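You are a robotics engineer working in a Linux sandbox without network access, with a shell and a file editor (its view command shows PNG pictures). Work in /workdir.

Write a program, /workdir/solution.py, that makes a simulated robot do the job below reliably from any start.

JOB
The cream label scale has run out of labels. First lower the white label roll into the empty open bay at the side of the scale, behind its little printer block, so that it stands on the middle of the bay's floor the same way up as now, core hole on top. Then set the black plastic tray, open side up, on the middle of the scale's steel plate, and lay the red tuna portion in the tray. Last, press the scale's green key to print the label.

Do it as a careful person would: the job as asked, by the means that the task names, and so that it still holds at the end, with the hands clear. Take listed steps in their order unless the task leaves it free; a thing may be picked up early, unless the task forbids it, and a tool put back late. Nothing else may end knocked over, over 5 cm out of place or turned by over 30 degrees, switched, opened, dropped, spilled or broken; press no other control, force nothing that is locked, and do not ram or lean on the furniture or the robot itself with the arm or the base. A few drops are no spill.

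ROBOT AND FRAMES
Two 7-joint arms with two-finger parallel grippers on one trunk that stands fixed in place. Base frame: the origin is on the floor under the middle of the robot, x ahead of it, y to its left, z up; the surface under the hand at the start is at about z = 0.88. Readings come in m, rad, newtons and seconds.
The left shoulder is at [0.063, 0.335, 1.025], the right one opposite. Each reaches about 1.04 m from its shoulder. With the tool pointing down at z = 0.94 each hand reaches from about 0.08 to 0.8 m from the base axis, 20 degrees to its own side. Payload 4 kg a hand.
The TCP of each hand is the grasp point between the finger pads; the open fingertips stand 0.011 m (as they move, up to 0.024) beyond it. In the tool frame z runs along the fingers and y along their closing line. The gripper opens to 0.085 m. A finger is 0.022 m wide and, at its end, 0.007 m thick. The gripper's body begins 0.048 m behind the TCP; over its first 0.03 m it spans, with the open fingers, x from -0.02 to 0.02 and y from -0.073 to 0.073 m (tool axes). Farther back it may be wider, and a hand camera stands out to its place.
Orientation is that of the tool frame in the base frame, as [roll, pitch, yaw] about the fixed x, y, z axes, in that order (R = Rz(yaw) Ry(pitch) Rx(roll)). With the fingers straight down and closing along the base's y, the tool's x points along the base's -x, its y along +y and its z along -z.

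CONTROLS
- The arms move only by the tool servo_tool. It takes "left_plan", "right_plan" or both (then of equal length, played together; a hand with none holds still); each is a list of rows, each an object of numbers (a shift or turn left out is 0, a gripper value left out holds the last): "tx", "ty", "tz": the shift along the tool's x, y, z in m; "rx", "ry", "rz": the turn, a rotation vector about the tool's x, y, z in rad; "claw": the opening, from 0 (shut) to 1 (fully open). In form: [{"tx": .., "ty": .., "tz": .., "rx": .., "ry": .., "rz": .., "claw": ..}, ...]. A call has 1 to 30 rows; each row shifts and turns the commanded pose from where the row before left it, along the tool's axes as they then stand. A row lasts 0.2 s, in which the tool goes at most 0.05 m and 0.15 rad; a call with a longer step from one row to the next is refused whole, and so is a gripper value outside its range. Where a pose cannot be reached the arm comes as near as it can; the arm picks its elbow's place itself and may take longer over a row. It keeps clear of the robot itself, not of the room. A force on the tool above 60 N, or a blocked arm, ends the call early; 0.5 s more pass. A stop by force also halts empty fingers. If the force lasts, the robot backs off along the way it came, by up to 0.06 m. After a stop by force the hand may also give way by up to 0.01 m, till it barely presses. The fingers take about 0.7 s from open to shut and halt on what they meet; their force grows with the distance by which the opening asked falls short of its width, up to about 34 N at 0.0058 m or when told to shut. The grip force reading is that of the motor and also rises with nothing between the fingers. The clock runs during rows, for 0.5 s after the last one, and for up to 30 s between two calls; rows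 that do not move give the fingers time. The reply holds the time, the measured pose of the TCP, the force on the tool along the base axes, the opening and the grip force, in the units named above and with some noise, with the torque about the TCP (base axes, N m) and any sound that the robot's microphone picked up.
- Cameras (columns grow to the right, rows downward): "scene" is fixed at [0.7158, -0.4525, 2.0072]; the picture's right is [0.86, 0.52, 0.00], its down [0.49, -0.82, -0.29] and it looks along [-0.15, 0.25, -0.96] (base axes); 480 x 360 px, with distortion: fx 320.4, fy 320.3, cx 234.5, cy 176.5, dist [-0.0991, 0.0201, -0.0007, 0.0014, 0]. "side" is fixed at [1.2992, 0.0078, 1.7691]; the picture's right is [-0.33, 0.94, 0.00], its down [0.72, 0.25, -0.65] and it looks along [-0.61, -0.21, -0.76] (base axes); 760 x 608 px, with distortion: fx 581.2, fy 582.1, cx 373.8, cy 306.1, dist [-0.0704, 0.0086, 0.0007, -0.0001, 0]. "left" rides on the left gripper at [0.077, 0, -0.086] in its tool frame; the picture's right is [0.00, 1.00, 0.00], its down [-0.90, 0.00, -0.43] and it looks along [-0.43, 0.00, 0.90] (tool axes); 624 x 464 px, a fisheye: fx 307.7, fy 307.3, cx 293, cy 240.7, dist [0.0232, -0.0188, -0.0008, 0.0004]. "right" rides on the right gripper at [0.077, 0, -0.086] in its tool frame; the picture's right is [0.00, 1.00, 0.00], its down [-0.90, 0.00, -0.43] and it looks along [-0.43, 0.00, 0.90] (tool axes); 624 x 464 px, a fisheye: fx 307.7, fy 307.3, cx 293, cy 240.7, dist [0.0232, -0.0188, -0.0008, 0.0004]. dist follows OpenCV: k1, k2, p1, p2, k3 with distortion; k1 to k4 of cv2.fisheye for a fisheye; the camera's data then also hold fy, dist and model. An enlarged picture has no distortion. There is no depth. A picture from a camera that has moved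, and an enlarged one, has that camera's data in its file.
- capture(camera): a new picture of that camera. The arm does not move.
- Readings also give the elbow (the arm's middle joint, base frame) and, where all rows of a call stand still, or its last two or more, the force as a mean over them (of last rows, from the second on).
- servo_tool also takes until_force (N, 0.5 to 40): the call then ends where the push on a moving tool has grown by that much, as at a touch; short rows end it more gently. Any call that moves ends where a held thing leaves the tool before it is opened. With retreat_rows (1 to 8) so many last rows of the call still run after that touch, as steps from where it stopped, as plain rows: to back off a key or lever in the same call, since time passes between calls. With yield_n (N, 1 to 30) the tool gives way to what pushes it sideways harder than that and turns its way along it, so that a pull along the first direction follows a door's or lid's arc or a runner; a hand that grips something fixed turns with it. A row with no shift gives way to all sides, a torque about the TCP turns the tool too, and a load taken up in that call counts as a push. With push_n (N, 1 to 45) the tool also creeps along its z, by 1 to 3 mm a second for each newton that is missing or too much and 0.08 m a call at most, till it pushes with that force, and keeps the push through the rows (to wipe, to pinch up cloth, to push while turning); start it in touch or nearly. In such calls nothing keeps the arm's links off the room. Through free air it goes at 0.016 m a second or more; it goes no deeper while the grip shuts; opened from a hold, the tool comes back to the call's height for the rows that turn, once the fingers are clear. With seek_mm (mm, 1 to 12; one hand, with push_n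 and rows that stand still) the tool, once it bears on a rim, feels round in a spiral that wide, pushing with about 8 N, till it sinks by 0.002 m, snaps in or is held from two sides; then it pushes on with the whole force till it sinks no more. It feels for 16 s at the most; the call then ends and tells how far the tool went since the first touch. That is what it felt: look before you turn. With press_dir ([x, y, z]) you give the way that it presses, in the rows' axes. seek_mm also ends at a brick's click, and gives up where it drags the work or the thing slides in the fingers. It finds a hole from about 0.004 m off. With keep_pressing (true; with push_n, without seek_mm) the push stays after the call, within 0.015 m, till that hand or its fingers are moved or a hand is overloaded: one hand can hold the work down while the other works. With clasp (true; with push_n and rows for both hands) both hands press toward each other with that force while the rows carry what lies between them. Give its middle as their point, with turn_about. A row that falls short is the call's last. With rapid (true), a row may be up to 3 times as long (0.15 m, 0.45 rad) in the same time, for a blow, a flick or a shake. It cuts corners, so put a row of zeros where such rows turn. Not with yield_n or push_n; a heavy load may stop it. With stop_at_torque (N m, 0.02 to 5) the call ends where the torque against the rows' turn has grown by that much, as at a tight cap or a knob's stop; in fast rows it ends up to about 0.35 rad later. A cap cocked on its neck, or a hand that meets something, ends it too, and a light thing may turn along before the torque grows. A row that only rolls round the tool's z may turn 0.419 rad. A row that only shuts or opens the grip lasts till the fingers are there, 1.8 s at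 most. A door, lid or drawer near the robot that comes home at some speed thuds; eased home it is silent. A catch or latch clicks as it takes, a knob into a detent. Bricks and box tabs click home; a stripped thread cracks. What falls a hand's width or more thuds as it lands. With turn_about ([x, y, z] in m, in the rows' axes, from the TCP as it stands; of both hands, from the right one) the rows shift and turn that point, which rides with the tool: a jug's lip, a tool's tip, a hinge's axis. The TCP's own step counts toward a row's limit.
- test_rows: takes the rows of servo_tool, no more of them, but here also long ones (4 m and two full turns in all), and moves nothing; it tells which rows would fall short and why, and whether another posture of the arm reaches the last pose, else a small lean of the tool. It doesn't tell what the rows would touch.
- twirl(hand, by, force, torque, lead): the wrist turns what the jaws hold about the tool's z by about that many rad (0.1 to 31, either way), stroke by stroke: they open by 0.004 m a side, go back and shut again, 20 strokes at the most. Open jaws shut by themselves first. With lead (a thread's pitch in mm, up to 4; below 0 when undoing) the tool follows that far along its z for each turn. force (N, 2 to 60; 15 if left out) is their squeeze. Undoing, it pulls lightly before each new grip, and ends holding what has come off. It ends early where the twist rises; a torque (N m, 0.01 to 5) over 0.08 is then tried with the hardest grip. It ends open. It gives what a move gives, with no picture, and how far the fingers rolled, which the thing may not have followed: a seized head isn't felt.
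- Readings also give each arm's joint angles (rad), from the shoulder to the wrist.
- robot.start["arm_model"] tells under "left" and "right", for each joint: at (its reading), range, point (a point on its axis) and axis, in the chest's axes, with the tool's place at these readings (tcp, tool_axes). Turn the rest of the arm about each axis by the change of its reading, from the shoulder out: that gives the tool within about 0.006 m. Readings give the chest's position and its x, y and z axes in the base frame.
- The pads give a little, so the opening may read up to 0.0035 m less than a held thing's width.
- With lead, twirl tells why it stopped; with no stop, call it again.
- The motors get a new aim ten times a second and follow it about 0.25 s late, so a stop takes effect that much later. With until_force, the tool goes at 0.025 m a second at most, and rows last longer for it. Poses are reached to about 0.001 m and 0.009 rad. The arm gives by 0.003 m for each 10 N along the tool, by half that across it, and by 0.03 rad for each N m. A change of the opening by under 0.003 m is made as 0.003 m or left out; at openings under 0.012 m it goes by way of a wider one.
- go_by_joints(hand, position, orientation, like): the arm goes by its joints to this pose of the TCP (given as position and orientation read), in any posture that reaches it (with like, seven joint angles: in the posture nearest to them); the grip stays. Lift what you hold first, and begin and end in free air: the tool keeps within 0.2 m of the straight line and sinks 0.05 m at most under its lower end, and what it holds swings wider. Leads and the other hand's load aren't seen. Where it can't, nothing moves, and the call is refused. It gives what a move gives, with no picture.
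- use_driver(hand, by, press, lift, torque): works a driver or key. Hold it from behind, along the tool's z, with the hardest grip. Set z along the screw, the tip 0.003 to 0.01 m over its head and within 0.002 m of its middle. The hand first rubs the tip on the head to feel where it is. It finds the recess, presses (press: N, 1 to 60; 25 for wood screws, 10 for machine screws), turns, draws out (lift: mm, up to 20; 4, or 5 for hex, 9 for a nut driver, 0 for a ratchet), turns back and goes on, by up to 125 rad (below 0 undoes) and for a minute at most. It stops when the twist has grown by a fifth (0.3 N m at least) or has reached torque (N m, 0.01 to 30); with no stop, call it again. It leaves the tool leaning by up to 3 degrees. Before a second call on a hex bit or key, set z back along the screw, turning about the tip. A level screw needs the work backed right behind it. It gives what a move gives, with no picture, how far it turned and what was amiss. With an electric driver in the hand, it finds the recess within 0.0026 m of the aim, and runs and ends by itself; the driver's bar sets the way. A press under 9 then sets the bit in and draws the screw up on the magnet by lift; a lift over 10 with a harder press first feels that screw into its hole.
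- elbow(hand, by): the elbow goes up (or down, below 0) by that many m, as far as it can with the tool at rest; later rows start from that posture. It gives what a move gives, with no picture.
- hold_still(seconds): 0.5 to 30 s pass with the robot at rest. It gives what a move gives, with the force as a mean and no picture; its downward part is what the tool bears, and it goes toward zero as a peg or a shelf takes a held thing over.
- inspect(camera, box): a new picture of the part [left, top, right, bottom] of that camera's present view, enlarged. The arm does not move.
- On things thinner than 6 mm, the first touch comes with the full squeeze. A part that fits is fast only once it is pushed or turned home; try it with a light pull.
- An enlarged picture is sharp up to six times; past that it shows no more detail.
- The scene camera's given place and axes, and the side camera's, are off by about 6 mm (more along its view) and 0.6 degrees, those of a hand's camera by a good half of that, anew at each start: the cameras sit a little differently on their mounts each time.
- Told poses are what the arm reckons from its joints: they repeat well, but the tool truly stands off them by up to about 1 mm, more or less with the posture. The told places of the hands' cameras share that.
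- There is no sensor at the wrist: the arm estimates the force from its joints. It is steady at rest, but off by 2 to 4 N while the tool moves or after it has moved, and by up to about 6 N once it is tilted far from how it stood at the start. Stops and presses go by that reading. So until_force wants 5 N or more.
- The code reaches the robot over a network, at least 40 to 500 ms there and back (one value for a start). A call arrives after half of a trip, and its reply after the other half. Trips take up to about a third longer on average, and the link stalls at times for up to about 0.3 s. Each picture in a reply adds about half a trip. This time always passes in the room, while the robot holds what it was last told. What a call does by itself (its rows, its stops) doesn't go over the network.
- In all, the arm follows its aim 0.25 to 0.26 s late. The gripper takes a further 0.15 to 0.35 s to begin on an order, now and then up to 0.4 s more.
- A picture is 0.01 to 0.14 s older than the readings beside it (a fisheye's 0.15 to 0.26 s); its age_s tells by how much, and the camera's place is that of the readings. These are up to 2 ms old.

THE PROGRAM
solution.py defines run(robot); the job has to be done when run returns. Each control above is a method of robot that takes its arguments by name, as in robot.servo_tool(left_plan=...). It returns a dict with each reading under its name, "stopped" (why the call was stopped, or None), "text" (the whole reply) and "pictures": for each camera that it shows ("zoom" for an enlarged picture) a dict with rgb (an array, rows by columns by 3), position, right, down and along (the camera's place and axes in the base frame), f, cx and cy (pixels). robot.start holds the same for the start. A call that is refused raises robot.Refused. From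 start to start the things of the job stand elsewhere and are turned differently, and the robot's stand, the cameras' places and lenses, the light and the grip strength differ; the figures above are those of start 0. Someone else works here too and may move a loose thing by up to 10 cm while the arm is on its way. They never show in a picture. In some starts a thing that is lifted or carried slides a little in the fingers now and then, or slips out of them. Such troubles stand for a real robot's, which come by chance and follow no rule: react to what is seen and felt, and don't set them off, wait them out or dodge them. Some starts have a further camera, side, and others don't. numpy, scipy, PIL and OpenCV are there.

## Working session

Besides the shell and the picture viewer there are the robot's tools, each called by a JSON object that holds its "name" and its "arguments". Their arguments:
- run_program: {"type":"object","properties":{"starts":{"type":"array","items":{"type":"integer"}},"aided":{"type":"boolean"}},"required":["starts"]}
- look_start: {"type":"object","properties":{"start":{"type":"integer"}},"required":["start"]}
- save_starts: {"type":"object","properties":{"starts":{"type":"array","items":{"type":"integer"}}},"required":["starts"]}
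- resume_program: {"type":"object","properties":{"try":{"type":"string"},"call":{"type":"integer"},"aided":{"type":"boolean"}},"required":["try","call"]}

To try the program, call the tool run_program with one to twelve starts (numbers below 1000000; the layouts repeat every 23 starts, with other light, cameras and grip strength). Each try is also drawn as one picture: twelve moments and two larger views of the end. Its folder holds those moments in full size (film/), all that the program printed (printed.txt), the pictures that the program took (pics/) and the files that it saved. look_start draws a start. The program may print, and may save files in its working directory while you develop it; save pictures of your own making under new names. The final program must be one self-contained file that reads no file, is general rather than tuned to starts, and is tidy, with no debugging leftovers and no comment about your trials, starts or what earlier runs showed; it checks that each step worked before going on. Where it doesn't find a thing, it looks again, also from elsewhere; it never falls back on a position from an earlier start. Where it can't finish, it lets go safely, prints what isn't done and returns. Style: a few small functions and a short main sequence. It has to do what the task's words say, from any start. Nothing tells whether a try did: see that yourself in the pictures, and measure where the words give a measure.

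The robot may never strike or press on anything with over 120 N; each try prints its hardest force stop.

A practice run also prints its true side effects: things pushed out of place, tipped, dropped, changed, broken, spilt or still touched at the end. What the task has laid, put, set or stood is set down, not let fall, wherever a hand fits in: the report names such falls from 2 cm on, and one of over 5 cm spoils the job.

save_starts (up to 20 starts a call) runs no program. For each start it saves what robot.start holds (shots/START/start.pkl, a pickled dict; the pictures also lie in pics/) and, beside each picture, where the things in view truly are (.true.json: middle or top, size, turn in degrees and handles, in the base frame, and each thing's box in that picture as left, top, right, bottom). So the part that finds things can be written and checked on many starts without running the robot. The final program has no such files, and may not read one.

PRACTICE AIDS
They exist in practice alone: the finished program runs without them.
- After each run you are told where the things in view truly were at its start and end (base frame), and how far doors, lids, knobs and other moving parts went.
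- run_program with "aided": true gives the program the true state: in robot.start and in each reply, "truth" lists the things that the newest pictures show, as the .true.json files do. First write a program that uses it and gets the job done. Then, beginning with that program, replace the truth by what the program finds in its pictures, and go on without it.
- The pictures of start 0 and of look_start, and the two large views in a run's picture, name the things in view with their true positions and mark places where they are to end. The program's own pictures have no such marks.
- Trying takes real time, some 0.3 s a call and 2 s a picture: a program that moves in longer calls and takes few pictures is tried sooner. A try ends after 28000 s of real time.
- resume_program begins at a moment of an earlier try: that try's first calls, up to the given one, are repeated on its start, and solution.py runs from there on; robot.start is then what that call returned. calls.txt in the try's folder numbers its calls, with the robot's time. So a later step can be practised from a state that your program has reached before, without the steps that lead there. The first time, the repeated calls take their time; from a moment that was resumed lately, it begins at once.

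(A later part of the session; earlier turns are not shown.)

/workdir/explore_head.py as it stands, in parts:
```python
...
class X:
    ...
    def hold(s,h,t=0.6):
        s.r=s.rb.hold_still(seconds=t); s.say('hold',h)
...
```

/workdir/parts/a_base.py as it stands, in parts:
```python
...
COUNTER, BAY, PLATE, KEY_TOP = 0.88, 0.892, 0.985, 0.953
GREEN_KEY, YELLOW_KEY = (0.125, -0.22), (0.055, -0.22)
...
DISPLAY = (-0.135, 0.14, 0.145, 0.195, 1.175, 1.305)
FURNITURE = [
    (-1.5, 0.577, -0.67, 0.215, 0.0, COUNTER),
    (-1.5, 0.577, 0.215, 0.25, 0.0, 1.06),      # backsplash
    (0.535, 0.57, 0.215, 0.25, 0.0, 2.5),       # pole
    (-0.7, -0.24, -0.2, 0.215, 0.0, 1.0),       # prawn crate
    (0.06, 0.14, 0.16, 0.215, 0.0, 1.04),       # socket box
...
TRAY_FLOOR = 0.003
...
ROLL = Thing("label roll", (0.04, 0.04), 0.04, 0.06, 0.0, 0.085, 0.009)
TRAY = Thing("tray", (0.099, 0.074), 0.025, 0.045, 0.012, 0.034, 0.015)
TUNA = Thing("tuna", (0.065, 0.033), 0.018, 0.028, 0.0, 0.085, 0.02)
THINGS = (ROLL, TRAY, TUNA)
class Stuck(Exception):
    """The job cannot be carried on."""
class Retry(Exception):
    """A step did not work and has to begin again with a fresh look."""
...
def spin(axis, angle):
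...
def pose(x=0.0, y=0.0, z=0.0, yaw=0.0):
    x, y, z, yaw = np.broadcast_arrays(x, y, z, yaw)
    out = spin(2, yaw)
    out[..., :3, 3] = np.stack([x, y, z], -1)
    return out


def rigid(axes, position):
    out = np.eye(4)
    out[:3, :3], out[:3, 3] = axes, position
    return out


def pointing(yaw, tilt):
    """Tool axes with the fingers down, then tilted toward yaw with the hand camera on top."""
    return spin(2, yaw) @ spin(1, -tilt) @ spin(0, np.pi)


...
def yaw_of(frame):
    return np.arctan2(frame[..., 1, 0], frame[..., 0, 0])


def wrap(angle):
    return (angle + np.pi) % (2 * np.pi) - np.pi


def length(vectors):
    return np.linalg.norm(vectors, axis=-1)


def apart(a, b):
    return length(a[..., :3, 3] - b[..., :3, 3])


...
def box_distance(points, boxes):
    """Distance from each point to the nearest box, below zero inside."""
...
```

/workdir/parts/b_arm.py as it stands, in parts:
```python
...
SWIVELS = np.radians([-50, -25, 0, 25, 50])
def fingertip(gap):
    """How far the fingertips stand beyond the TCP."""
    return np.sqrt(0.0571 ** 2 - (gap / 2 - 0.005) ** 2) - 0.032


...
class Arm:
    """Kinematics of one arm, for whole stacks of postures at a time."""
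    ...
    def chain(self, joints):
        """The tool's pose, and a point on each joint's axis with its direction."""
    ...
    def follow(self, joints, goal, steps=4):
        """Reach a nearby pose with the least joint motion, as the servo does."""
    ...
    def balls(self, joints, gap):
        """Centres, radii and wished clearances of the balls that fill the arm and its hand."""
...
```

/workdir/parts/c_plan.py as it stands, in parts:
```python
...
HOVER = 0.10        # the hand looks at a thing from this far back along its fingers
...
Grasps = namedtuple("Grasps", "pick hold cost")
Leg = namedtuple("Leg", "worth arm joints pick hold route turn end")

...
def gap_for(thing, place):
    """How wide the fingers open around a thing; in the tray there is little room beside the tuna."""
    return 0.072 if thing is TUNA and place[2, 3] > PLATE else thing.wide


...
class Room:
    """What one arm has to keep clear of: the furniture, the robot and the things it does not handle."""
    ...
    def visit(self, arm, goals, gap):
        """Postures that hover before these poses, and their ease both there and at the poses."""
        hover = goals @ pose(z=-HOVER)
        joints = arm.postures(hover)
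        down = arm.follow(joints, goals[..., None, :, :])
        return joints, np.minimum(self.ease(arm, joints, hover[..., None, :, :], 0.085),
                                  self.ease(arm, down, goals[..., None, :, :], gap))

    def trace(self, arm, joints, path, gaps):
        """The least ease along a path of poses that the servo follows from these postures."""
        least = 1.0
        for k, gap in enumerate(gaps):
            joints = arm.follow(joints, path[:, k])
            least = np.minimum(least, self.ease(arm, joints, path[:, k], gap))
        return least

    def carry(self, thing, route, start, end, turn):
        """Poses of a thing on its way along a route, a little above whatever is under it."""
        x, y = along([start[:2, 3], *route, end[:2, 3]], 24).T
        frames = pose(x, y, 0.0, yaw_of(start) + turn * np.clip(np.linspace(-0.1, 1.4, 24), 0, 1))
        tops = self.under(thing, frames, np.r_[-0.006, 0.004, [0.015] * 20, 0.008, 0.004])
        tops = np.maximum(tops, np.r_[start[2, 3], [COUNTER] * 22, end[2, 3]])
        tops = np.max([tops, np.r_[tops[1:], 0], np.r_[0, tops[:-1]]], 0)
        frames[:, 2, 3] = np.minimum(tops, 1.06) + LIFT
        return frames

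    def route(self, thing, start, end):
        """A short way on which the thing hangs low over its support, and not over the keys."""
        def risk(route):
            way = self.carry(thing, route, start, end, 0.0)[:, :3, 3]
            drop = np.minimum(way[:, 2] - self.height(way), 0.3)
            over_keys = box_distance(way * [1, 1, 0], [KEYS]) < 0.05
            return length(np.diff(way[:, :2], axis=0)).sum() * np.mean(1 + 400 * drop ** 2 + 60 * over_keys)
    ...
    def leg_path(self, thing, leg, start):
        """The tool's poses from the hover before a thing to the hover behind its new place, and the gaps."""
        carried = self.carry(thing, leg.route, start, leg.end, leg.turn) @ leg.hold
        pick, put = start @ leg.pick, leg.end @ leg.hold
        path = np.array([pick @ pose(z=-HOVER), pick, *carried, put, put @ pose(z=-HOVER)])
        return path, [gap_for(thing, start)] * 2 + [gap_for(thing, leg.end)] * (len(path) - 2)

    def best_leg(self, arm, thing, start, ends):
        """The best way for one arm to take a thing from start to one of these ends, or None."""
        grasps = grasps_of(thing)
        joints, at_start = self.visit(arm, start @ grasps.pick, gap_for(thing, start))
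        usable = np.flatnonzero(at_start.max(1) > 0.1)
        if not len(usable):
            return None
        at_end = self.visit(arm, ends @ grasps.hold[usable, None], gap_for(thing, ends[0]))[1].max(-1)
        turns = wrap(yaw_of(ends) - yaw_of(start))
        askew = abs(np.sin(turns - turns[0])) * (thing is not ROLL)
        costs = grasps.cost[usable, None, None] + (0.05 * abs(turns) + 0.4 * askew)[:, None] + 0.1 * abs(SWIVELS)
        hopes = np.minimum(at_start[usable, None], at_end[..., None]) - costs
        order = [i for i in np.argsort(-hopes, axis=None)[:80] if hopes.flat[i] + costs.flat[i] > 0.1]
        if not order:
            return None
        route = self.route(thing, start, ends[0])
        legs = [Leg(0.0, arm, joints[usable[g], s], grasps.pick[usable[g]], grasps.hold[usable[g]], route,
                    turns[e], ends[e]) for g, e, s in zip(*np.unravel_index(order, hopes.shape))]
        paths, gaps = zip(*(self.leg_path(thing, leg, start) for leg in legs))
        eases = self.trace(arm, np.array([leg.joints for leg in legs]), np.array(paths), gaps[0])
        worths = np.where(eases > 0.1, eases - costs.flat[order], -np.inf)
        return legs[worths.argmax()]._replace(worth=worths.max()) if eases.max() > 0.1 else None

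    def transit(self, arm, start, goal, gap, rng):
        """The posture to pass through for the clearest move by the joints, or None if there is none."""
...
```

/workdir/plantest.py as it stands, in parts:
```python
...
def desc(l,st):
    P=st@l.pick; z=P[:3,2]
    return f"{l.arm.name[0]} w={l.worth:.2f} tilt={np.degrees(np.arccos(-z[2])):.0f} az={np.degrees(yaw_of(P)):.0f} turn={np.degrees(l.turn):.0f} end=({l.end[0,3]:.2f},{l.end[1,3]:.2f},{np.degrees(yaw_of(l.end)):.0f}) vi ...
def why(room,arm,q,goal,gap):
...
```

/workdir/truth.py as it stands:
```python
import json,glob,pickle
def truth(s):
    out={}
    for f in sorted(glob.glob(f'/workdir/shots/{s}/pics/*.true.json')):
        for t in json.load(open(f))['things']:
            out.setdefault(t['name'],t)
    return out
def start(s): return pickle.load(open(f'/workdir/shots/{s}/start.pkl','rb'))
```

```bash
cd /workdir && python - <<'E'
p='parts/c_plan.py'; s=open(p).read()
s=s.replace('"worth arm joints pick hold route turn end"','"worth arm joints pick hold route end"')
s=s.replace("def carry(self, thing, route, start, end, turn):","def carry(self, thing, route, start, end):")
s=s.replace("""        frames = pose(x, y, 0.0, yaw_of(start) + turn * np.clip(np.linspace(-0.1, 1.4, 24), 0, 1))
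""","""        turned = wrap(yaw_of(end) - yaw_of(start)) * np.clip(np.linspace(-0.1, 1.4, 24), 0, 1)
        frames = pose(x, y, 0.0, yaw_of(start) + turned)
""")
s=s.replace("self.carry(thing, route, start, end, 0.0)","self.carry(thing, route, start, end)")
s=s.replace("""        carried = self.carry(thing, leg.route, start, leg.end, leg.turn) @ leg.hold
        pick, put = start @ leg.pick, leg.end @ leg.hold
""","""        pick, put = start @ leg.pick, leg.end @ leg.hold
        carried = self.carry(thing, leg.route, pick @ np.linalg.inv(leg.hold), leg.end) @ leg.hold
""")
s=s.replace("route = self.route(thing, start, ends[0])","route = self.route(thing, start, ends[abs(turns).argmin()])")
s=s.replace("""grasps.hold[usable[g]], route,
                    turns[e], ends[e]) for g, e, s""","""grasps.hold[usable[g]], route, ends[e])
                for g, e, s""")
open(p,'w').write(s)
s=open('plantest.py').read()
s=s.replace("np.degrees(l.turn)","np.degrees(wrap(yaw_of(l.end)-yaw_of(st)))")
open('plantest.py','w').write(s)
E
export OMP_NUM_THREADS=1; (python plantest.py 0 > /tmp/p1.txt 2>&1 &  python plantest.py 19 > /tmp/p2.txt 2>&1; wait); cat /tmp/p1.txt /tmp/p2.txt; python - <<'E'
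import sys; sys.path.insert(0,'/workdir')
from truth import *
print({(truth(s)['label scale plate']['top'][2],truth(s)['label roll']['foot_top_z'][0],tuple(start(s)['chest position'])) for s in range(40)})
E
cat runs/005_start3/printed.txt | head -60 | cut -c1-330
```

```text
start 0
   label l w=0.35 tilt=32 az=136 turn=-1 end=(0.42,0.02,75) via=[] q=[ 0.8  0.5 -0.   1.5 -0.5  0.8  1. ] 3.0s
      worst 0.46 step 1 q=[ 0.87  0.67 -0.03  1.46 -0.55  0.62  1.05] lim j4 3.56 elbow 2.62 wrist 1.04 err 0.0000 ball 26 solid 0 e=0.46 at [0.366 0.178 1.04 ] clear 0.46
   label r w=0.96 tilt=0 az=30 turn=0 end=(0.24,0.01,75) via=[] q=[-0.   0.5 -0.8  1.4  0.4  1.4  2.1] 1.7s
   tray l w=0.93 tilt=8 az=168 turn=-78 end=(0.45,-0.20,90) via=[] q=[0.7 0.6 0.  1.2 0.1 1.4 0.3] 6.1s
   tray r w=0.57 tilt=41 az=-83 turn=-75 end=(0.00,0.00,15) via=[] q=[-0.   0.8 -1.4  1.8  1.6  1.  -1.1] 0.3s
   tuna l w=0.46 tilt=55 az=170 turn=-5 end=(0.44,-0.08,150) via=[0] q=[ 0.2  1.   0.5  1.  -1.5  1.1  1.7] 11.0s
      worst 1.00 step 1 q=[ 0.28  1.2   0.52  0.76 -1.53  0.98  1.53] lim j4 2.41 elbow 1.22 wrist 1.76 err 0.0000 ball 0 solid 1 e=1.68 at [ 0.921 -0.068  1.07 ] clear 1.00
   tuna r w=0.53 tilt=27 az=-30 turn=-150 end=(0.00,0.00,-0) via=[1, 3] q=[-0.3  0.9 -1.2  1.3  0.4  1.2  1.1] 0.5s
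      worst 0.91 step 26 q=[ 0.01  0.81 -0.11  0.84  0.47  1.2  -0.97] lim j4 2.70 elbow 1.39 wrist 2.20 err 0.0000 ball 8 solid 0 e=0.91 at [0.221 0.099 1.299] clear 0.91
start 19
   label r w=0.95 tilt=0 az=-40 turn=-5 end=(0.24,0.01,-135) via=[] q=[-0.1  0.5 -0.8  1.4  0.4  1.4  0.9] 1.6s
   tray l w=0.97 tilt=8 az=-159 turn=39 end=(0.45,-0.20,-120) via=[] q=[ 0.3  0.7  0.   1.  -0.1  1.5  0.1] 5.0s
   tray r w=0.40 tilt=41 az=-127 turn=-75 end=(0.00,0.00,165) via=[3] q=[ 0.1  0.6 -0.8  1.7  1.2  0.6 -1.4] 0.2s
      worst 0.76 step 25 q=[-0.05  0.73 -0.44  1.08  1.01  1.21 -1.65] lim j7 2.82 elbow 1.87 wrist 2.22 err 0.0000 ball 17 solid 0 e=0.76 at [0.083 0.1   1.195] clear 0.76
   tuna l w=0.29 tilt=55 az=-170 turn=-55 end=(0.44,-0.08,120) via=[0] q=[ 0.3  1.   0.5  1.1 -1.5  0.7  1.4] 8.3s
      worst 0.87 step 2 q=[ 0.31  1.24  0.62  0.59 -1.4   0.74  1.06] lim j4 1.83 elbow 0.87 wrist 1.27 err 0.0000 ball 0 solid 1 e=1.60 at [ 0.916 -0.015  1.065] clear 1.00
   tuna r w=0.27 tilt=36 az=-60 turn=-120 end=(0.00,0.00,-0) via=[3] q=[-0.5  0.8 -1.3  1.7  0.5  0.7  0.5] 7.7s
      worst 0.66 step 26 q=[ 0.11  0.86 -0.13  0.83  0.67  1.15 -1.15] lim j4 2.65 elbow 1.36 wrist 2.09 err 0.0000 ball 14 solid 3 e=0.66 at [0.03  0.061 1.038] clear 0.66
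{(0.985, 0.88, (0.0001, -0.0001, 1.0249)), (0.985, 0.88, (0.0001, -0.0001, 1.0251)), (0.985, 0.88, (-0.0002, -0.0001, 1.0248)), (0.985, 0.88, (-0.0, -0.0002, 1.0248)), (0.985, 0.88, (0.0001, -0.0, 1.0247)), (0.985, 0.88, (-0.0001, -0.0, 1.0247)), (0.985, 0.88, (0.0, -0.0001, 1.0247)), (0.985, 0.88, (-0.0002, 0.0001, 1.0247)), (0.985, 0.88, (0.0001, 0.0, 1.025)), (0.985, 0.88, (-0.0001, 0.0, 1.0248)), (0.985, 0.88, (0.0001, 0.0001, 1.0249)), (0.985, 0.88, (0.0, -0.0001, 1.025)), (0.985, 0.88, (0.0, -0.0001, 1.0248)), (0.985, 0.88, (-0.0001, 0.0001, 1.0248)), (0.985, 0.88, (-0.0001, 0.0001, 1.025)), (0.985, 0.88, (0.0, -0.0, 1.0246)), (0.985, 0.88, (0.0, -0.0, 1.0248)), (0.985, 0.88, (0.0001, 0.0002, 1.0247)), (0.985, 0.88, (-0.0001, 0.0001, 1.0247)), (0.985, 0.88, (-0.0001, 0.0001, 1.0249)), (0.985, 0.88, (0.0, -0.0, 1.0247)), (0.985, 0.88, (-0.0, 0.0, 1.0249)), (0.985, 0.88, (0.0002, -0.0001, 1.0248)), (0.985, 0.88, (0.0, 0.0001, 1.0248)), (0.985, 0.88, (-0.0001, -0.0003, 1.0248)), (0.985, 0.88, (-0.0002, -0.0002, 1.0248)), (0.985, 0.88, (-0.0001, -0.0002, 1.0247)), (0.985, 0.88, (0.0001, -0.0001, 1.0248)), (0.985, 0.88, (-0.0001, 0.0002, 1.0249)), (0.985, 0.88, (-0.0, 0.0001, 1.0247)), (0.985, 0.88, (0.0001, -0.0001, 1.025))}
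joints [-0.11 -0.19 -0.02  1.55 -0.02  1.58  0.1 ] 0.0000 right t 7.5 [0.3497, -0.3501, 1.2004] [3.138, -0.199, 0.004] F [-0.1, 2.4, 1.4] None T [-0.35, 0.28, 0.04] gap 0.0853 0.0 q [-0.063, -0.187, 0.019, 1.548, -0.01, 1.583, 0.084] None []
joints [-0.37  0.21 -0.07  1.62  0.01  1.32  0.29] 0.0000 left t 16.5 [0.4309, 0.4483, 1.0503] [3.138, -0.003, 0.004] F [3.0, 1.5, 2.6] None T [-0.27, 0.38, -0.1] gap 0.0853 0.1 q [-0.379, 0.204, -0.079, 1.616, 0.012, 1.319, 0.295] None []
claw 0.56 left t 18.4 [0.4309, 0.4483, 1.0502] [3.138, -0.003, 0.004] F [3.0, 1.4, 2.6] [2.99, 1.48, 2.62] T [-0.27, 0.38, -0.1] gap 0.0473 0.2 q [-0.379, 0.204, -0.079, 1.616, 0.012, 1.319, 0.295] None []
hold left t 19.7 [0.4309, 0.4483, 1.0502] [3.138, -0.003, 0.004] F [3.0, 1.5, 2.6] [2.98, 1.47, 2.61] T [-0.27, 0.38, -0.09] gap 0.0473 0.0 q [-0.379, 0.204, -0.079, 1.616, 0.012, 1.319, 0.295] None []
line left t 21.0 [0.4302, 0.4483, 0.9751] [3.138, -0.002, 0.004] F [1.0, 1.2, 3.1] None T [0.06, -0.14, -0.06] gap 0.0473 0.1 q [-0.375, 0.267, -0.075, 1.789, 0.017, 1.086, 0.291] None []
line left t 23.0 [0.4309, 0.4477, 0.9611] [3.137, -0.002, 0.004] F [1.1, 0.5, 4.8] None T [-0.2, 0.15, -0.09] gap 0.0473 0.1 q [-0.374, 0.286, -0.075, 1.813, 0.019, 1.044, 0.29] stopped in row 5 (left hand): the force on the tool changed by as much as was asked; the commanded pose now lies on the row's line, as far along as the 
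claw 0 left t 25.4 [0.4318, 0.4472, 0.9639] [-3.138, -0.004, 0.0] F [2.9, -1.7, 7.5] [2.34, -0.92, 6.87] T [-0.04, 0.38, -0.18] gap 0.0 27.3 q [-0.367, 0.281, -0.075, 1.81, 0.026, 1.047, 0.283] None []
hold left t 26.7 [0.4318, 0.4472, 0.9639] [-3.138, -0.004, 0.0] F [2.9, -1.6, 7.6] [2.9, -1.67, 7.52] T [-0.04, 0.37, -0.19] gap 0.0 28.2 q [-0.367, 0.281, -0.075, 1.81, 0.026, 1.047, 0.283] None []
line left t 27.8 [0.4307, 0.4496, 1.0111] [-3.14, -0.002, 0.0] F [0.6, 1.5, 1.8] None T [-0.33, 0.09, -0.2] gap 0.0 30.0 q [-0.37, 0.232, -0.072, 1.71, 0.019, 1.199, 0.293] stopped in row 2 (left hand): the held thing left the tool; the commanded pose is now the measured one ['stopped in row 2 (left hand): the held thing left th
hold left t 29.1 [0.4307, 0.4496, 1.0111] [-3.14, 0.0, 0.0] F [0.7, 1.5, 1.8] [0.64, 1.51, 1.84] T [-0.33, 0.1, -0.2] gap 0.0 30.1 q [-0.37, 0.234, -0.072, 1.709, 0.019, 1.201, 0.293] None []
line left t 31.3 [0.431, 0.4482, 0.964] [-3.141, 0.005, 0.002] F [0.7, 0.0, 1.1] None T [-0.13, -0.08, -0.05] gap 0.0 29.4 q [-0.365, 0.286, -0.07, 1.803, 0.024, 1.058, 0.284] stopped in row 3 (left hand): the force on the tool passed its limit at 60 N (the readings are from after the stop); the commanded pose is now the measure
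line left t 32.4 [0.4315, 0.4481, 0.964] [-3.141, 0.003, 0.0] F [0.7, 0.0, 3.6] None T [-0.17, -0.06, -0.06] gap 0.0 29.5 q [-0.363, 0.286, -0.07, 1.803, 0.024, 1.058, 0.284] stopped in row 2 (left hand): the force on the tool changed by as much as was asked; the commanded pose now lies on the row's line, as far along as the too
hold left t 33.7 [0.4315, 0.4481, 0.964] [-3.141, 0.003, 0.0] F [1.2, 0.1, 0.8] [1.17, 0.06, 1.18] T [-0.17, -0.01, -0.07] gap 0.0 29.8 q [-0.363, 0.286, -0.07, 1.803, 0.024, 1.058, 0.284] None ['stops so far: 1, the hardest at 60 N']
claw 0.5 left t 35.6 [0.4315, 0.4481, 0.964] [-3.141, 0.003, 0.0] F [1.3, 0.3, 0.7] [1.24, 0.2, 0.83] T [-0.12, 0.11, -0.05] gap 0.0429 0.2 q [-0.363, 0.286, -0.07, 1.803, 0.024, 1.058, 0.284] None ['stops so far: 1, the hardest at 60 N']
line left t 36.9 [0.4306, 0.448, 1.0497] [-3.14, 0.002, 0.0] F [1.6, 0.4, 1.3] None T [-0.11, 0.15, -0.11] gap 0.0429 0.1 q [-0.363, 0.206, -0.065, 1.616, 0.016, 1.323, 0.295] None ['stops so far: 1, the hardest at 60 N']
[{'name': 'label roll', 'centre': [0.432, 0.428, 0.91], 'size': [0.08, 0.08, 0.06], 'yaw': -162.0, 'tilt': 0, 'foot_top_z': [0.88, 0.94]}, {'name': 'label roll bay', 'top': [0.593, 0.26, 0.892], 'size': [0.1, 0.14], 'yaw': 180.0}]
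joints [-0.83  0.67 -0.3   0.92  0.18  1.58  1.45] 0.0000 left t 41.8 [0.4947, 0.6951, 1.0494] [3.142, 0.002, -0.852] F [0.5, -0.3, 0.9] None T [-0.14, -0.05, -0.01] gap 0.0429 0.0 q [-0.817, 0.663, -0.269, 0.923, 0.166, 1.573, 1.454] None ['stops so far: 1, the hardest at 60 N']
claw 0.45 left t 43.4 [0.4947, 0.6952, 1.0507] [-3.14, 0.002, -0.852] F [0.3, 0.0, 0.7] [0.33, 0.0, 0.7] T [-0.17, -0.19, 0.03] gap 0.038 0.1 q [-0.817, 0.663, -0.269, 0.922, 0.166, 1.574, 1.454] None ['stops so far: 1, the hardest at 60 N']
line left t 45.0 [0.4954, 0.695, 0.9598] [3.142, 0.002, -0.852] F [-0.2, 0.6, 2.8] None T [-0.2, -0.14, -0.25] gap 0.038 0.1 q [-0.829, 0.698, -0.262, 1.15, 0.175, 1.314, 1.433] None ['stops so far: 1, the hardest at 60 N']
line left t 47.4 [0.4947, 0.6961, 0.9215] [-3.14, 0.002, -0.852] F [0.9, -0.2, 2.2] None T [-0.06, 0.02, -0.15] gap 0.038 0.0 q [-0.833, 0.73, -0.255, 1.218, 0.183, 1.215, 1.428] None ['stops so far: 1, the hardest at 60 N']
claw 0 left t 49.6 [0.4962, 0.6966, 0.9277] [-3.108, 0.002, -0.85] F [0.0, -1.6, 7.8] [0.24, -1.01, 5.22] T [0.64, -0.6, -0.22] gap 0.0039 33.8 q [-0.834, 0.705, -0.257, 1.246, 0.185, 1.178, 1.422] None ['stops so far: 1, the hardest at 60 N']
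hold left t 50.9 [0.4963, 0.6967, 0.9279] [-3.107, 0.002, -0.85] F [0.3, -1.4, 7.8] [0.25, -1.51, 7.77] T [0.69, -0.58, -0.21] gap 0.0039 33.2 q [-0.834, 0.705, -0.257, 1.248, 0.185, 1.178, 1.422] None ['stops so far: 1, the hardest at 60 N']
line left t 52.8 [0.4947, 0.6961, 0.9946] [3.142, 0.002, -0.852] F [1.3, 0.2, 1.2] None T [-0.04, 0.16, 0.01] gap 0.0029 32.7 q [-0.826, 0.679, -0.26, 1.072, 0.166, 1.41, 1.445] None ['stops so far: 1, the hardest at 60 N']
hold left t 54.1 [0.4945, 0.6961, 0.9943] [3.142, 0.002, -0.852] F [1.2, 0.2, 1.1] [1.22, 0.13, 1.06] T [-0.03, 0.14, 0.0] gap 0.0029 32.7 q [-0.826, 0.679, -0.26, 1.072, 0.166, 1.408, 1.445] None ['stops so far: 1, the hardest at 60 N']
[{'name': 'food tray', 'centre': [0.544, 0.739, 0.967], 'size': [0.19, 0.14, 0.045], 'yaw': -49.0, 'tilt': 8, 'foot_top_z': [0.935, 0.998]}]
line left t 56.2 [0.4951, 0.6951, 0.9448] [3.142, 0.002, -0.852] F [-0.2, 0.8, 0.8] None T [-0.17, 0.04, -0.11] gap 0.0029 32.8 q [-0.829, 0.709, -0.255, 1.18, 0.175, 1.274, 1.433] None ['stops so far: 1, the hardest at 60 N']
line left t 58.0 [0.4964, 0.6957, 0.9346] [-3.124, 0.002, -0.852] F [-2.1, 1.0, 3.7] None T [-0.14, -0.69, -0.05] gap 0.0029 32.2 q [-0.829, 0.709, -0.253, 1.216, 0.178, 1.222, 1.428] stopped in row 5 (left hand): the force on the tool changed by as much as was asked; the commanded pose now lies on the row's line, as far along a
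hold left t 59.3 [0.4954, 0.6954, 0.9351] [-3.129, 0.002, -0.854] F [-1.8, 0.0, 4.5] [-1.3, 0.56, 4.07] T [0.25, -0.6, -0.25] gap 0.0029 32.6 q [-0.831, 0.709, -0.255, 1.211, 0.178, 1.23, 1.431] None ['stops so far: 1, the hardest at 60 N']
claw 0.4 left t 61.0 [0.4957, 0.6951, 0.9336] [-3.141, 0.002, -0.853] F [-1.2, 1.0, 2.7] [-1.33, 0.76, 3.08] T [-0.24, -0.38, -0.14] gap 0.0341 0.2 q [-0.827, 0.721, -0.253, 1.196, 0.176, 1.248, 1.433] None ['stops so far: 1, the hardest at 60 N']
line left t 62.6 [0.4946, 0.6955, 1.0509] [-3.141, 0.0, -0.853] F [0.1, 0.4, 2.6] None T [-0.03, -0.19, -0.31] gap 0.0341 0.0 q [-0.812, 0.663, -0.257, 0.918, 0.157, 1.576, 1.464] None ['stops so far: 1, the hardest at 60 N']
[{'name': 'food tray', 'centre': [0.544, 0.737, 0.902], 'size': [0.19, 0.14, 0.045], 'yaw': -49.0, 'tilt': 0, 'foot_top_z': [0.88, 0.925]}]
joints [-1.12  0.62  0.05  1.05 -0.03  1.48 -0.22] 0.0000 left t 68.7 [0.2879, 0.8378, 1.0299] [3.141, 0.002, 1.395] F [1.9, 0.6, 2.7] None T [-0.15, -0.14, -0.19] gap 0.0341 0.1 q [-1.127, 0.618, 0.049, 1.044, -0.028, 1.482, -0.225] None ['stops so far: 1, the hardest at 60 N']
claw 1 left t 70.8 [0.2881, 0.8377, 1.03] [3.141, 0.0, 1.395] F [1.9, 0.5, 2.7] [1.87, 0.58, 2.76] T [-0.11, -0.13, -0.19] gap 0.0853 0.1 q [-1.127, 0.616, 0.049, 1.044, -0.028, 1.482, -0.225] None ['stops so far: 1, the hardest at 60 N']
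line left t 72.2 [0.288, 0.8381, 0.9398] [3.141, 0.002, 1.395] F [0.1, 0.5, 2.5] None T [0.05, -0.06, -0.25] gap 0.0853 0.2 q [-1.122, 0.668, 0.054, 1.244, -0.035, 1.23, -0.216] None ['stops so far: 1, the hardest at 60 N']
line left t 74.7 [0.288, 0.8384, 0.9035] [3.141, 0.002, 1.395] F [0.7, 0.6, 3.1] None T [-0.05, -0.09, -0.15] gap 0.0853 0.1 q [-1.121, 0.703, 0.056, 1.302, -0.04, 1.138, -0.213] None ['stops so far: 1, the hardest at 60 N']
claw 0.8705882352941176 left t 76.6 [0.288, 0.8384, 0.9035] [3.141, 0.002, 1.395] F [0.7, 0.7, 3.1] [0.68, 0.65, 3.08] T [-0.07, -0.1, -0.15] gap 0.0744 0.0 q [-1.121, 0.703, 0.056, 1.302, -0.04, 1.138, -0.213] None ['stops so far: 1, the hardest at 60 N']
claw 0.823529411764706 left t 77.9 [0.288, 0.8384, 0.9036] [3.141, 0.002, 1.395] F [0.6, 0.7, 3.0] [0.65, 0.68, 3.04] T [-0.06, -0.1, -0.15] gap 0.0705 0.1 q [-1.121, 0.703, 0.056, 1.302, -0.04, 1.138, -0.213] None ['stops so far: 1, the hardest at 60 N']
claw 0.7764705882352941 left t 79.4 [0.288, 0.8384, 0.9036] [3.141, 0.002, 1.395] F [0.9, 0.9, 3.2] [0.75, 0.82, 3.15] T [-0.14, -0.13, -0.18] gap 0.0663 0.5 q [-1.121, 0.703, 0.056, 1.302, -0.04, 1.138, -0.213] None ['stops so far: 1, the hardest at 60 N']
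claw 0.7294117647058823 left t 81.1 [0.2881, 0.8384, 0.9039] [-3.141, 0.0, 1.393] F [0.8, 0.9, 3.9] [0.78, 0.91, 3.6] T [-0.16, -0.2, -0.2] gap 0.0637 3.1 q [-1.122, 0.703, 0.056, 1.302, -0.04, 1.138, -0.213] None ['stops so far: 1, the hardest at 60 N']
line left t 82.2 [0.2874, 0.8382, 0.9302] [-3.141, 0.001, 1.395] F [2.1, -0.3, 0.2] None T [0.04, 0.17, -0.25] gap 0.0632 3.0 q [-1.121, 0.675, 0.059, 1.262, -0.04, 1.206, -0.213] None ['stops so far: 1, the hardest at 60 N']
hold left t 83.5 [0.2875, 0.8383, 0.9303] [-3.141, 0.001, 1.395] F [2.1, -0.2, 0.5] [2.12, -0.28, 0.4] T [0.04, 0.17, -0.25] gap 0.0632 3.2 q [-1.121, 0.675, 0.059, 1.262, -0.04, 1.206, -0.213] None ['stops so far: 1, the hardest at 60 N']
[{'name': 'tuna portion', 'centre': [0.287, 0.837, 0.916], 'size': [0.131, 0.067, 0.028], 'yaw': -100.0, 'tilt': 25, 'foot_top_z': [0.874, 0.958]}]
line left t 86.7 [0.2884, 0.8385, 0.9033] [-3.142, -0.002, 1.395] F [3.1, 0.4, 1.6] None T [-0.15, 0.23, -0.08] gap 0.0632 2.5 q [-1.117, 0.702, 0.063, 1.307, -0.044, 1.133, -0.211] stopped in row 9 (left hand): the force on the tool changed by as much as was asked; the commanded pose now lies on the row's line, as far along as 
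hold left t 88.0 [0.2885, 0.8387, 0.9041] [-3.142, -0.004, 1.395] F [3.2, 0.4, 1.4] [3.12, 0.44, 1.39] T [-0.14, 0.23, -0.08] gap 0.0632 2.4 q [-1.117, 0.702, 0.063, 1.306, -0.044, 1.134, -0.211] None ['stops so far: 1, the hardest at 60 N']
claw 1 left t 89.7 [0.2885, 0.8388, 0.9042] [-3.142, -0.004, 1.395] F [3.1, 0.4, 3.1] [3.08, 0.45, 2.74] T [-0.11, 0.27, -0.15] gap 0.0848 0.1 q [-1.117, 0.702, 0.063, 1.306, -0.044, 1.134, -0.211] None ['stops so far: 1, the hardest at 60 N']
line left t 91.3 [0.2883, 0.8386, 1.0306] [-3.142, -0.004, 1.395] F [0.7, 0.2, 2.8] None T [0.06, 0.14, -0.16] gap 0.0848 0.0 q [-1.112, 0.614, 0.08, 1.047, -0.047, 1.478, -0.213] None ['stops so far: 1, the hardest at 60 N']
joints [-0.25  0.77  0.01  0.61 -0.01  1.56  0.05] 0.0000 left t 94.8 [0.7048, 0.4895, 1.0804] [-3.138, -0.203, 0.197] F [1.1, 3.1, 2.7] None T [-0.51, 0.12, -0.19] gap 0.0848 0.1 q [-0.258, 0.771, -0.035, 0.62, 0.019, 1.55, 0.04] None ['stops so far: 1, the hardest at 60 N']
claw 0 left t 97.1 [0.7046, 0.4899, 1.0801] [-3.14, -0.203, 0.199] F [1.1, 3.2, 2.7] [1.09, 3.15, 2.7] T [-0.51, 0.12, -0.19] gap 0.0 30.8 q [-0.26, 0.771, -0.035, 0.62, 0.019, 1.55, 0.04] None ['stops so far: 1, the hardest at 60 N']
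line left t 98.4 [0.7003, 0.4888, 0.9938] [-3.14, -0.203, 0.199] F [0.7, 0.0, 1.1] None T [0.03, -0.06, -0.25] gap 0.0 30.6 q [-0.248, 0.745, 0.003, 0.942, -0.012, 1.251, 0.054] None ['stops so far: 1, the hardest at 60 N']
hold left t 99.7 [0.7004, 0.4888, 0.9937] [-3.14, -0.203, 0.199] F [0.8, 0.0, 1.4] [0.79, 0.01, 1.41] T [0.04, -0.05, -0.25] gap 0.0 30.1 q [-0.248, 0.745, 0.003, 0.942, -0.012, 1.251, 0.054] None ['stops so far: 1, the hardest at 60 N']
line left t 102.8 [0.7001, 0.4889, 0.9747] [-3.138, -0.211, 0.199] F [0.3, -0.4, 4.5] None T [0.03, -0.04, -0.03] gap 0.0 28.4 q [-0.248, 0.747, 0.003, 1.004, -0.012, 1.182, 0.054] stopped in row 12 (left hand): the force on the tool changed by as much as was asked; the commanded pose now lies on the row's line, as far along as 
hold left t 104.1 [0.7001, 0.4889, 0.9749] [-3.138, -0.211, 0.199] F [0.4, -0.4, 4.3] [0.33, -0.45, 4.25] T [0.01, -0.02, -0.03] gap 0.0 28.0 q [-0.248, 0.747, 0.003, 1.004, -0.01, 1.182, 0.054] None ['stops so far: 1, the hardest at 60 N']
line left t 106.1 [0.7013, 0.49, 1.121] [-3.14, -0.21, 0.199] F [0.6, 0.5, 3.3] None T [-0.14, 0.0, -0.04] gap 0.0 30.5 q [-0.248, 0.792, 0.016, 0.443, -0.021, 1.696, 0.054] None ['stops so far: 1, the hardest at 60 N']
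```

```bash
cd /workdir && cat > parts/e_move.py <<'E'
# ---------------------------------------------------------------- moving

def rows_through(poses, step):
    """Servo rows that lead from the first pose through the others in steps no longer than step."""
    rows = []
    for a, b in zip(poses, poses[1:]):
        change = np.linalg.inv(a) @ b
        turn = Rotation.from_matrix(change[:3, :3]).as_rotvec()
        count = int(np.ceil(max(length(change[:3, 3]) / step, length(turn) / 0.09, 1e-6)))
        for k in range(count):
            shift = Rotation.from_rotvec(-turn * k / count).apply(change[:3, 3] / count)
            rows.append(dict(zip(("tx", "ty", "tz", "rx", "ry", "rz"), map(float, [*shift, *turn / count]))))
    return rows


class Hands:
    """The robot's controls, its latest readings, and where the things were last seen."""

    def __init__(self, robot):
        self.robot, self.state, self.places = robot, dict(robot.start), {}
        self.arms = [Arm(robot.start, name) for name in ("left", "right")]
        self.rng = np.random.default_rng(0)

    def call(self, control, **arguments):
        try:
            reply = getattr(self.robot, control)(**arguments)
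        except self.robot.Refused as refusal:
            raise Retry(f"{control} was refused: {refusal}") from None
        self.state.update(reply)
        return reply

    def read(self, arm, name):
        return np.array(self.state[f"{arm.name}_{name}"])

    def joints(self, arm):
        return self.read(arm, "joint angles")

    def tool(self, arm):
        axes = Rotation.from_euler("xyz", self.read(arm, "orientation")).as_matrix()
        return arm.base @ rigid(axes, self.read(arm, "position"))

    def other(self, arm):
        return self.arms[arm is self.arms[0]]

    def room(self, arm, handled=None, other_joints=None):
        other = self.other(arm)
        places = {thing: place for thing, place in self.places.items() if thing is not handled}
        return Room(places, other, self.joints(other) if other_joints is None else other_joints)

    def grip(self, arm, gap):
        self.call("servo_tool", **{arm.name + "_plan": [{"claw": float(np.clip(gap / 0.085, 0, 1))}, {}, {}]})
        return self.read(arm, "finger_gap"), self.read(arm, "grip_force")

    def servo(self, arm, poses, step=0.03, **options):
        """Move through these poses; tells why the move ended early, else None."""
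        rows = rows_through([self.tool(arm), *poses], step)
        for k in range(0, len(rows), 29):
            stopped = self.call("servo_tool", **{arm.name + "_plan": rows[k:k + 29] + [{}]}, **options)["stopped"]
            if stopped:
                return stopped
        return "out of reach" if apart(self.tool(arm), poses[-1]) > 0.008 else None

    def move(self, arm, *poses):
        stopped = self.servo(arm, poses)
        if stopped:
            raise Retry(stopped)

    def feel(self, arm, goal, force, near=0.004):
        """Creep toward goal till the hand is near it or meets something; tells how far it is left."""
        for _ in range(4):
            before = self.tool(arm)
            stopped = self.servo(arm, [goal], 0.005, until_force=force)
            if stopped and "left the tool" in stopped:
                raise Retry(stopped)
            if not stopped or apart(self.tool(arm), goal) < near or apart(self.tool(arm), before) < 0.003:
                break
        return apart(self.tool(arm), goal)

    def swing(self, arm, goal):
        """Go by the joints in pieces so short that the arm keeps to the way that was checked."""
        start = self.joints(arm)
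        count = int(np.ceil((abs(goal - start) / [0.7, 0.5, 0.7, 0.6, 1.0, 0.7, 1.5]).max()))
        for joints in np.linspace(start, goal, count + 1)[1:]:
            tool = np.linalg.inv(arm.base) @ arm.chain(joints)[0]
            stopped = self.call("go_by_joints", hand=arm.name, position=tool[:3, 3].tolist(), like=joints.tolist(),
                                orientation=Rotation.from_matrix(tool[:3, :3]).as_euler("xyz").tolist())["stopped"]
            if stopped:
                raise Retry(stopped)

    def travel(self, arm, goal):
        """Take the empty arm to a posture."""
        start = self.joints(arm)
        if abs(goal - start).max() < 0.15 and apart(*arm.chain(np.array([start, goal]))[0]) < 0.01:
            return
        room = self.room(arm)
        for _ in range(4):
            via = room.transit(arm, start, goal, 0.085, self.rng)
            if via is not None:
                self.swing(arm, via)
                return self.swing(arm, goal)
        raise Retry("no clear way for the arm")

    def park(self, *arms):
        for arm in arms:
            if self.read(arm, "finger_gap") < 0.08:
                self.grip(arm, 0.085)
            self.travel(arm, np.r_[arm.rest[:6], np.clip(self.joints(arm)[6], -2.2, 2.2)])


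E
cat > parts/g_job.py <<'E'
# ---------------------------------------------------------------- the job

def goals_of(thing, places):
    """The poses in which a thing may end, the best one first."""
    if thing is ROLL:
        return pose(0.2375, 0.014, BAY, np.radians(range(0, 360, 15)))
    yaws = np.radians([0, 180, 15, 195, -15, 165])
    return pose(0, 0, PLATE, yaws) if thing is TRAY else places[TRAY] @ pose(0, 0, TRAY_FLOOR, yaws)


def in_place(thing, places):
    return apart(places[thing], goals_of(thing, places)[0]) < thing.slack


def close_on(hands, arm, thing):
    """Shut the fingers on a thing, on the soft tuna only as hard as it takes to hold it."""
    if thing is not TUNA:
        gap, force = hands.grip(arm, 0.0)
        return (0.074 < gap < 0.083 if thing is ROLL else 0.001 < gap < 0.012) and force > 10
    for asked in (0.0625, 0.0593, 0.0561):
        gap, force = hands.grip(arm, asked)
        if force > 5:
            return gap < 0.072
    return False


def take(hands, eyes, leg, thing):
    """Aim the hand by its own camera and grip the thing; tells the path on which to carry it."""
    arm = leg.arm
    hands.park(hands.other(arm))
    hands.travel(arm, leg.joints)
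    for back in (HOVER, 0.06):
        hands.places[thing] = eyes.close_up(arm, thing)
        room = hands.room(arm, thing)
        path, gaps = room.leg_path(thing, leg, hands.places[thing])
        if room.trace(arm, hands.joints(arm)[None], path[None], gaps)[0] < 0.08:
            raise Retry(f"the {thing.name} lies elsewhere than planned for")
        hands.move(arm, path[1] @ pose(z=-back), path[1] @ pose(z=-0.06))
        if thing is not ROLL:
            break
    if gaps[0] < 0.085:
        hands.grip(arm, gaps[0])
    if hands.feel(arm, path[1], 7) > 0.007:
        raise Retry(f"the fingers met something above the {thing.name}")
    if not close_on(hands, arm, thing):
        raise Retry(f"the {thing.name} is not in the grip")
    return path[2:-1]


def put(hands, arm, thing, path):
    """Carry the held thing along its path, lower it till it is borne, and let go."""
    for k in range(0, len(path) - 1, 6):
        hands.move(arm, *path[k:min(k + 6, len(path) - 1)])
    hands.feel(arm, pose(z=-0.003) @ path[-1], 6, near=0.007)


def let_go(hands, arm, gap):
    hands.grip(arm, gap)
    hands.servo(arm, [hands.tool(arm) @ pose(z=-0.04)], 0.005, until_force=12)
    hands.servo(arm, [hands.tool(arm) @ pose(z=0.04 - HOVER)])
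    hands.grip(arm, 0.085)


def place(hands, eyes, thing):
    """Bring a thing to its place, and again if it slips, is moved or ends off its place."""
    for _ in range(12):
        try:
            eyes.survey()
            rooms = {arm: hands.room(arm, thing, hands.other(arm).rest) for arm in hands.arms}
            leg = plan_leg(rooms, thing, hands.places[thing], goals_of(thing, hands.places))
            if leg is None:
                raise Retry(f"no way to handle the {thing.name} where it lies")
            gap = gap_for(thing, hands.places[thing])
            try:
                path = take(hands, eyes, leg, thing)
                gap = gap_for(thing, leg.end)
                put(hands, leg.arm, thing, path)
            finally:
                let_go(hands, leg.arm, gap)
            hands.places[thing] = leg.end
            hands.places[thing] = eyes.close_up(leg.arm, thing)
            if in_place(thing, hands.places):
                return
        except Retry as reason:
            print(f"{thing.name}: {reason}")
    raise Stuck(f"the {thing.name} could not be brought to its place")


def press_key(hands):
    """Press the green key with the tips of the shut fingers till it clicks."""
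    yaws, tilts = (a.ravel() for a in np.meshgrid(np.radians(range(0, 360, 20)), np.radians([0, 15, 30, 42])))
    tools = pose(*GREEN_KEY, KEY_TOP + 0.008) @ pointing(yaws, tilts) @ pose(0.011 * (tilts > 0), 0, -fingertip(0))
    options = []
    for arm in hands.arms:
        joints, ease = hands.room(arm, None, hands.other(arm).rest).visit(arm, tools, 0.0)
        worths = ease - 0.3 * tilts[:, None] - 0.1 * abs(SWIVELS)
        k, swivel = np.unravel_index(worths.argmax(), worths.shape)
        options.append((worths.max(), arm, joints[k, swivel], tools[k]))
    _, arm, joints, above = max(options, key=lambda option: option[0])
    hands.park(hands.other(arm))
    hands.travel(arm, joints)
    hands.grip(arm, 0.0)
    hands.feel(arm, above, 8)
    for force in (10, 16, 24):
        hands.servo(arm, [pose(z=-0.017) @ above], 0.003, until_force=force)
        clicked = "click" in hands.state["text"]
        hands.servo(arm, [above])
        if clicked:
            break
    hands.servo(arm, [above @ pose(z=-HOVER)])
    if not clicked:
        raise Stuck("the green key did not click")


def run(robot):
    hands = Hands(robot)
    eyes = Eyes(hands)
    eyes.find_scale()
    for thing in THINGS:
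        place(hands, eyes, thing)
    press_key(hands)
    hands.park(*hands.arms)
E
cat > parts/x_aided.py <<'E'
NAMES={ROLL:'label roll',TRAY:'food tray',TUNA:'tuna portion'}
class Eyes:
    def __init__(s,hands): s.hands=hands
    def truth(s): return {t['name']:t for t in s.hands.state['truth']}
    def find_scale(s):
        t=s.truth()['label scale plate']; B=np.linalg.inv(pose(*t['top'][:2],0,np.radians(t['yaw'])))
        for a in s.hands.arms: a.base=B
        s.take()
    def take(s):
        for th,n in NAMES.items():
            t=s.truth().get(n)
            if t:
                P=s.hands.arms[0].base@pose(*t['centre'][:2],t['centre'][2]-th.height/2,np.radians(t['yaw']))
                old=s.hands.places.get(th)
                if old is not None:
                    d=wrap(yaw_of(P)-yaw_of(old))
                    if th is ROLL: P=P@spin(2,-d)
                    elif abs(d)>np.pi/2: P=P@spin(2,np.pi)
                s.hands.places[th]=P
                if t['tilt']>3: print('TILTED',n,t)
    def survey(s):
        s.hands.park(*s.hands.arms); s.hands.call('capture',camera='scene'); s.take()
    def close_up(s,arm,thing):
        s.hands.call('capture',camera=arm.name); s.take(); return s.hands.places[thing]
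E
cat > parts/y_log.py <<'E'
# development logging
import builtins, time as _time
_LOG=open('log.txt','w')
def log(*a): builtins.print(*a,file=_LOG,flush=True)
def print(*a): builtins.print(*a); log('##',*a)
np.set_printoptions(precision=3,suppress=True,linewidth=220)
_call=Hands.call
def _logged(self,control,**k):
    n=self.__dict__['ncall']=self.__dict__.get('ncall',0)+1
    h=k.get('hand') or ('left' if 'left_plan' in k else 'right' if 'right_plan' in k else None)
    arm=h and self.arms[h=='right']; pred=None
    if control=='servo_tool':
        T=self.tool(arm); pred=self.joints(arm)
        for r in k[h+'_plan']:
            T=T@rigid(Rotation.from_rotvec([r.get(x,0) for x in('rx','ry','rz')]).as_matrix(),[r.get(x,0) for x in('tx','ty','tz')]); pred=arm.follow(pred,T,2)
    elif control=='go_by_joints': pred=np.array(k['like'])
    try: r=_call(self,control,**k)
    except Retry as e: log(n,control,'REFUSED',e); raise
    if arm:
        q=self.joints(arm); clear=Room({},self.other(arm),self.joints(self.other(arm)))
        c,rad,_=arm.balls(q,0.085); d=box_distance(c,FURNITURE+[DISPLAY])-rad
        extra=[l for l in r['text'].split('\n') if not l.startswith(('left_','right_','chest','time','stopped','stops so')) and 'joints allow' not in l and l.strip()]
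        log(n,f"t={r['time']:.0f}",control[:5],h[0],len(k.get(h+'_plan',[])),k.get('until_force',''),self.tool(arm)[:3,3],'F',self.read(arm,'contact_force'),'gap',self.read(arm,'finger_gap'),self.read(arm,'grip_force'),'q',q.round(2),f'dq={abs(q-pred).max():.2f} arm_clear={d[rad>0.03].min():.3f}',(r['stopped'] or '')[:75],[e[:150] for e in extra] or '')
    else: log(n,control,k)
    return r
Hands.call=_logged
_plan=plan_leg
def plan_leg(rooms,thing,start,ends):
    t0=_time.time(); l=_plan(rooms,thing,start,ends)
    if l:
        P=start@l.pick
        log(f"PLAN {thing.name} from {start[:3,3]} {np.degrees(yaw_of(start)):.0f}: {l.arm.name} w={l.worth:.2f} tilt={np.degrees(np.arccos(-P[2,2])):.0f} az={np.degrees(yaw_of(P)):.0f} end={l.end[:3,3]} {np.degrees(yaw_of(l.end)):.0f} via={l.route} q={l.joints.round(1)} {_time.time()-t0:.1f}s")
    return l
E
cat > build.sh <<'E'
#!/bin/bash
# usage: build.sh aided|dev|final
cd /workdir/parts
case $1 in
 aided) cat a_base.py b_arm.py c_plan.py e_move.py x_aided.py g_job.py y_log.py > ../solution.py;;
 dev) cat a_base.py b_arm.py c_plan.py d_see.py e_move.py f_eyes.py g_job.py y_log.py z_see_log.py > ../solution.py;;
 final) cat a_base.py b_arm.py c_plan.py d_see.py e_move.py f_eyes.py g_job.py > ../solution.py;;
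esac
python -m py_compile ../solution.py && wc -l ../solution.py
E
chmod +x build.sh; ./build.sh aided
```

```text
713 ../solution.py
```

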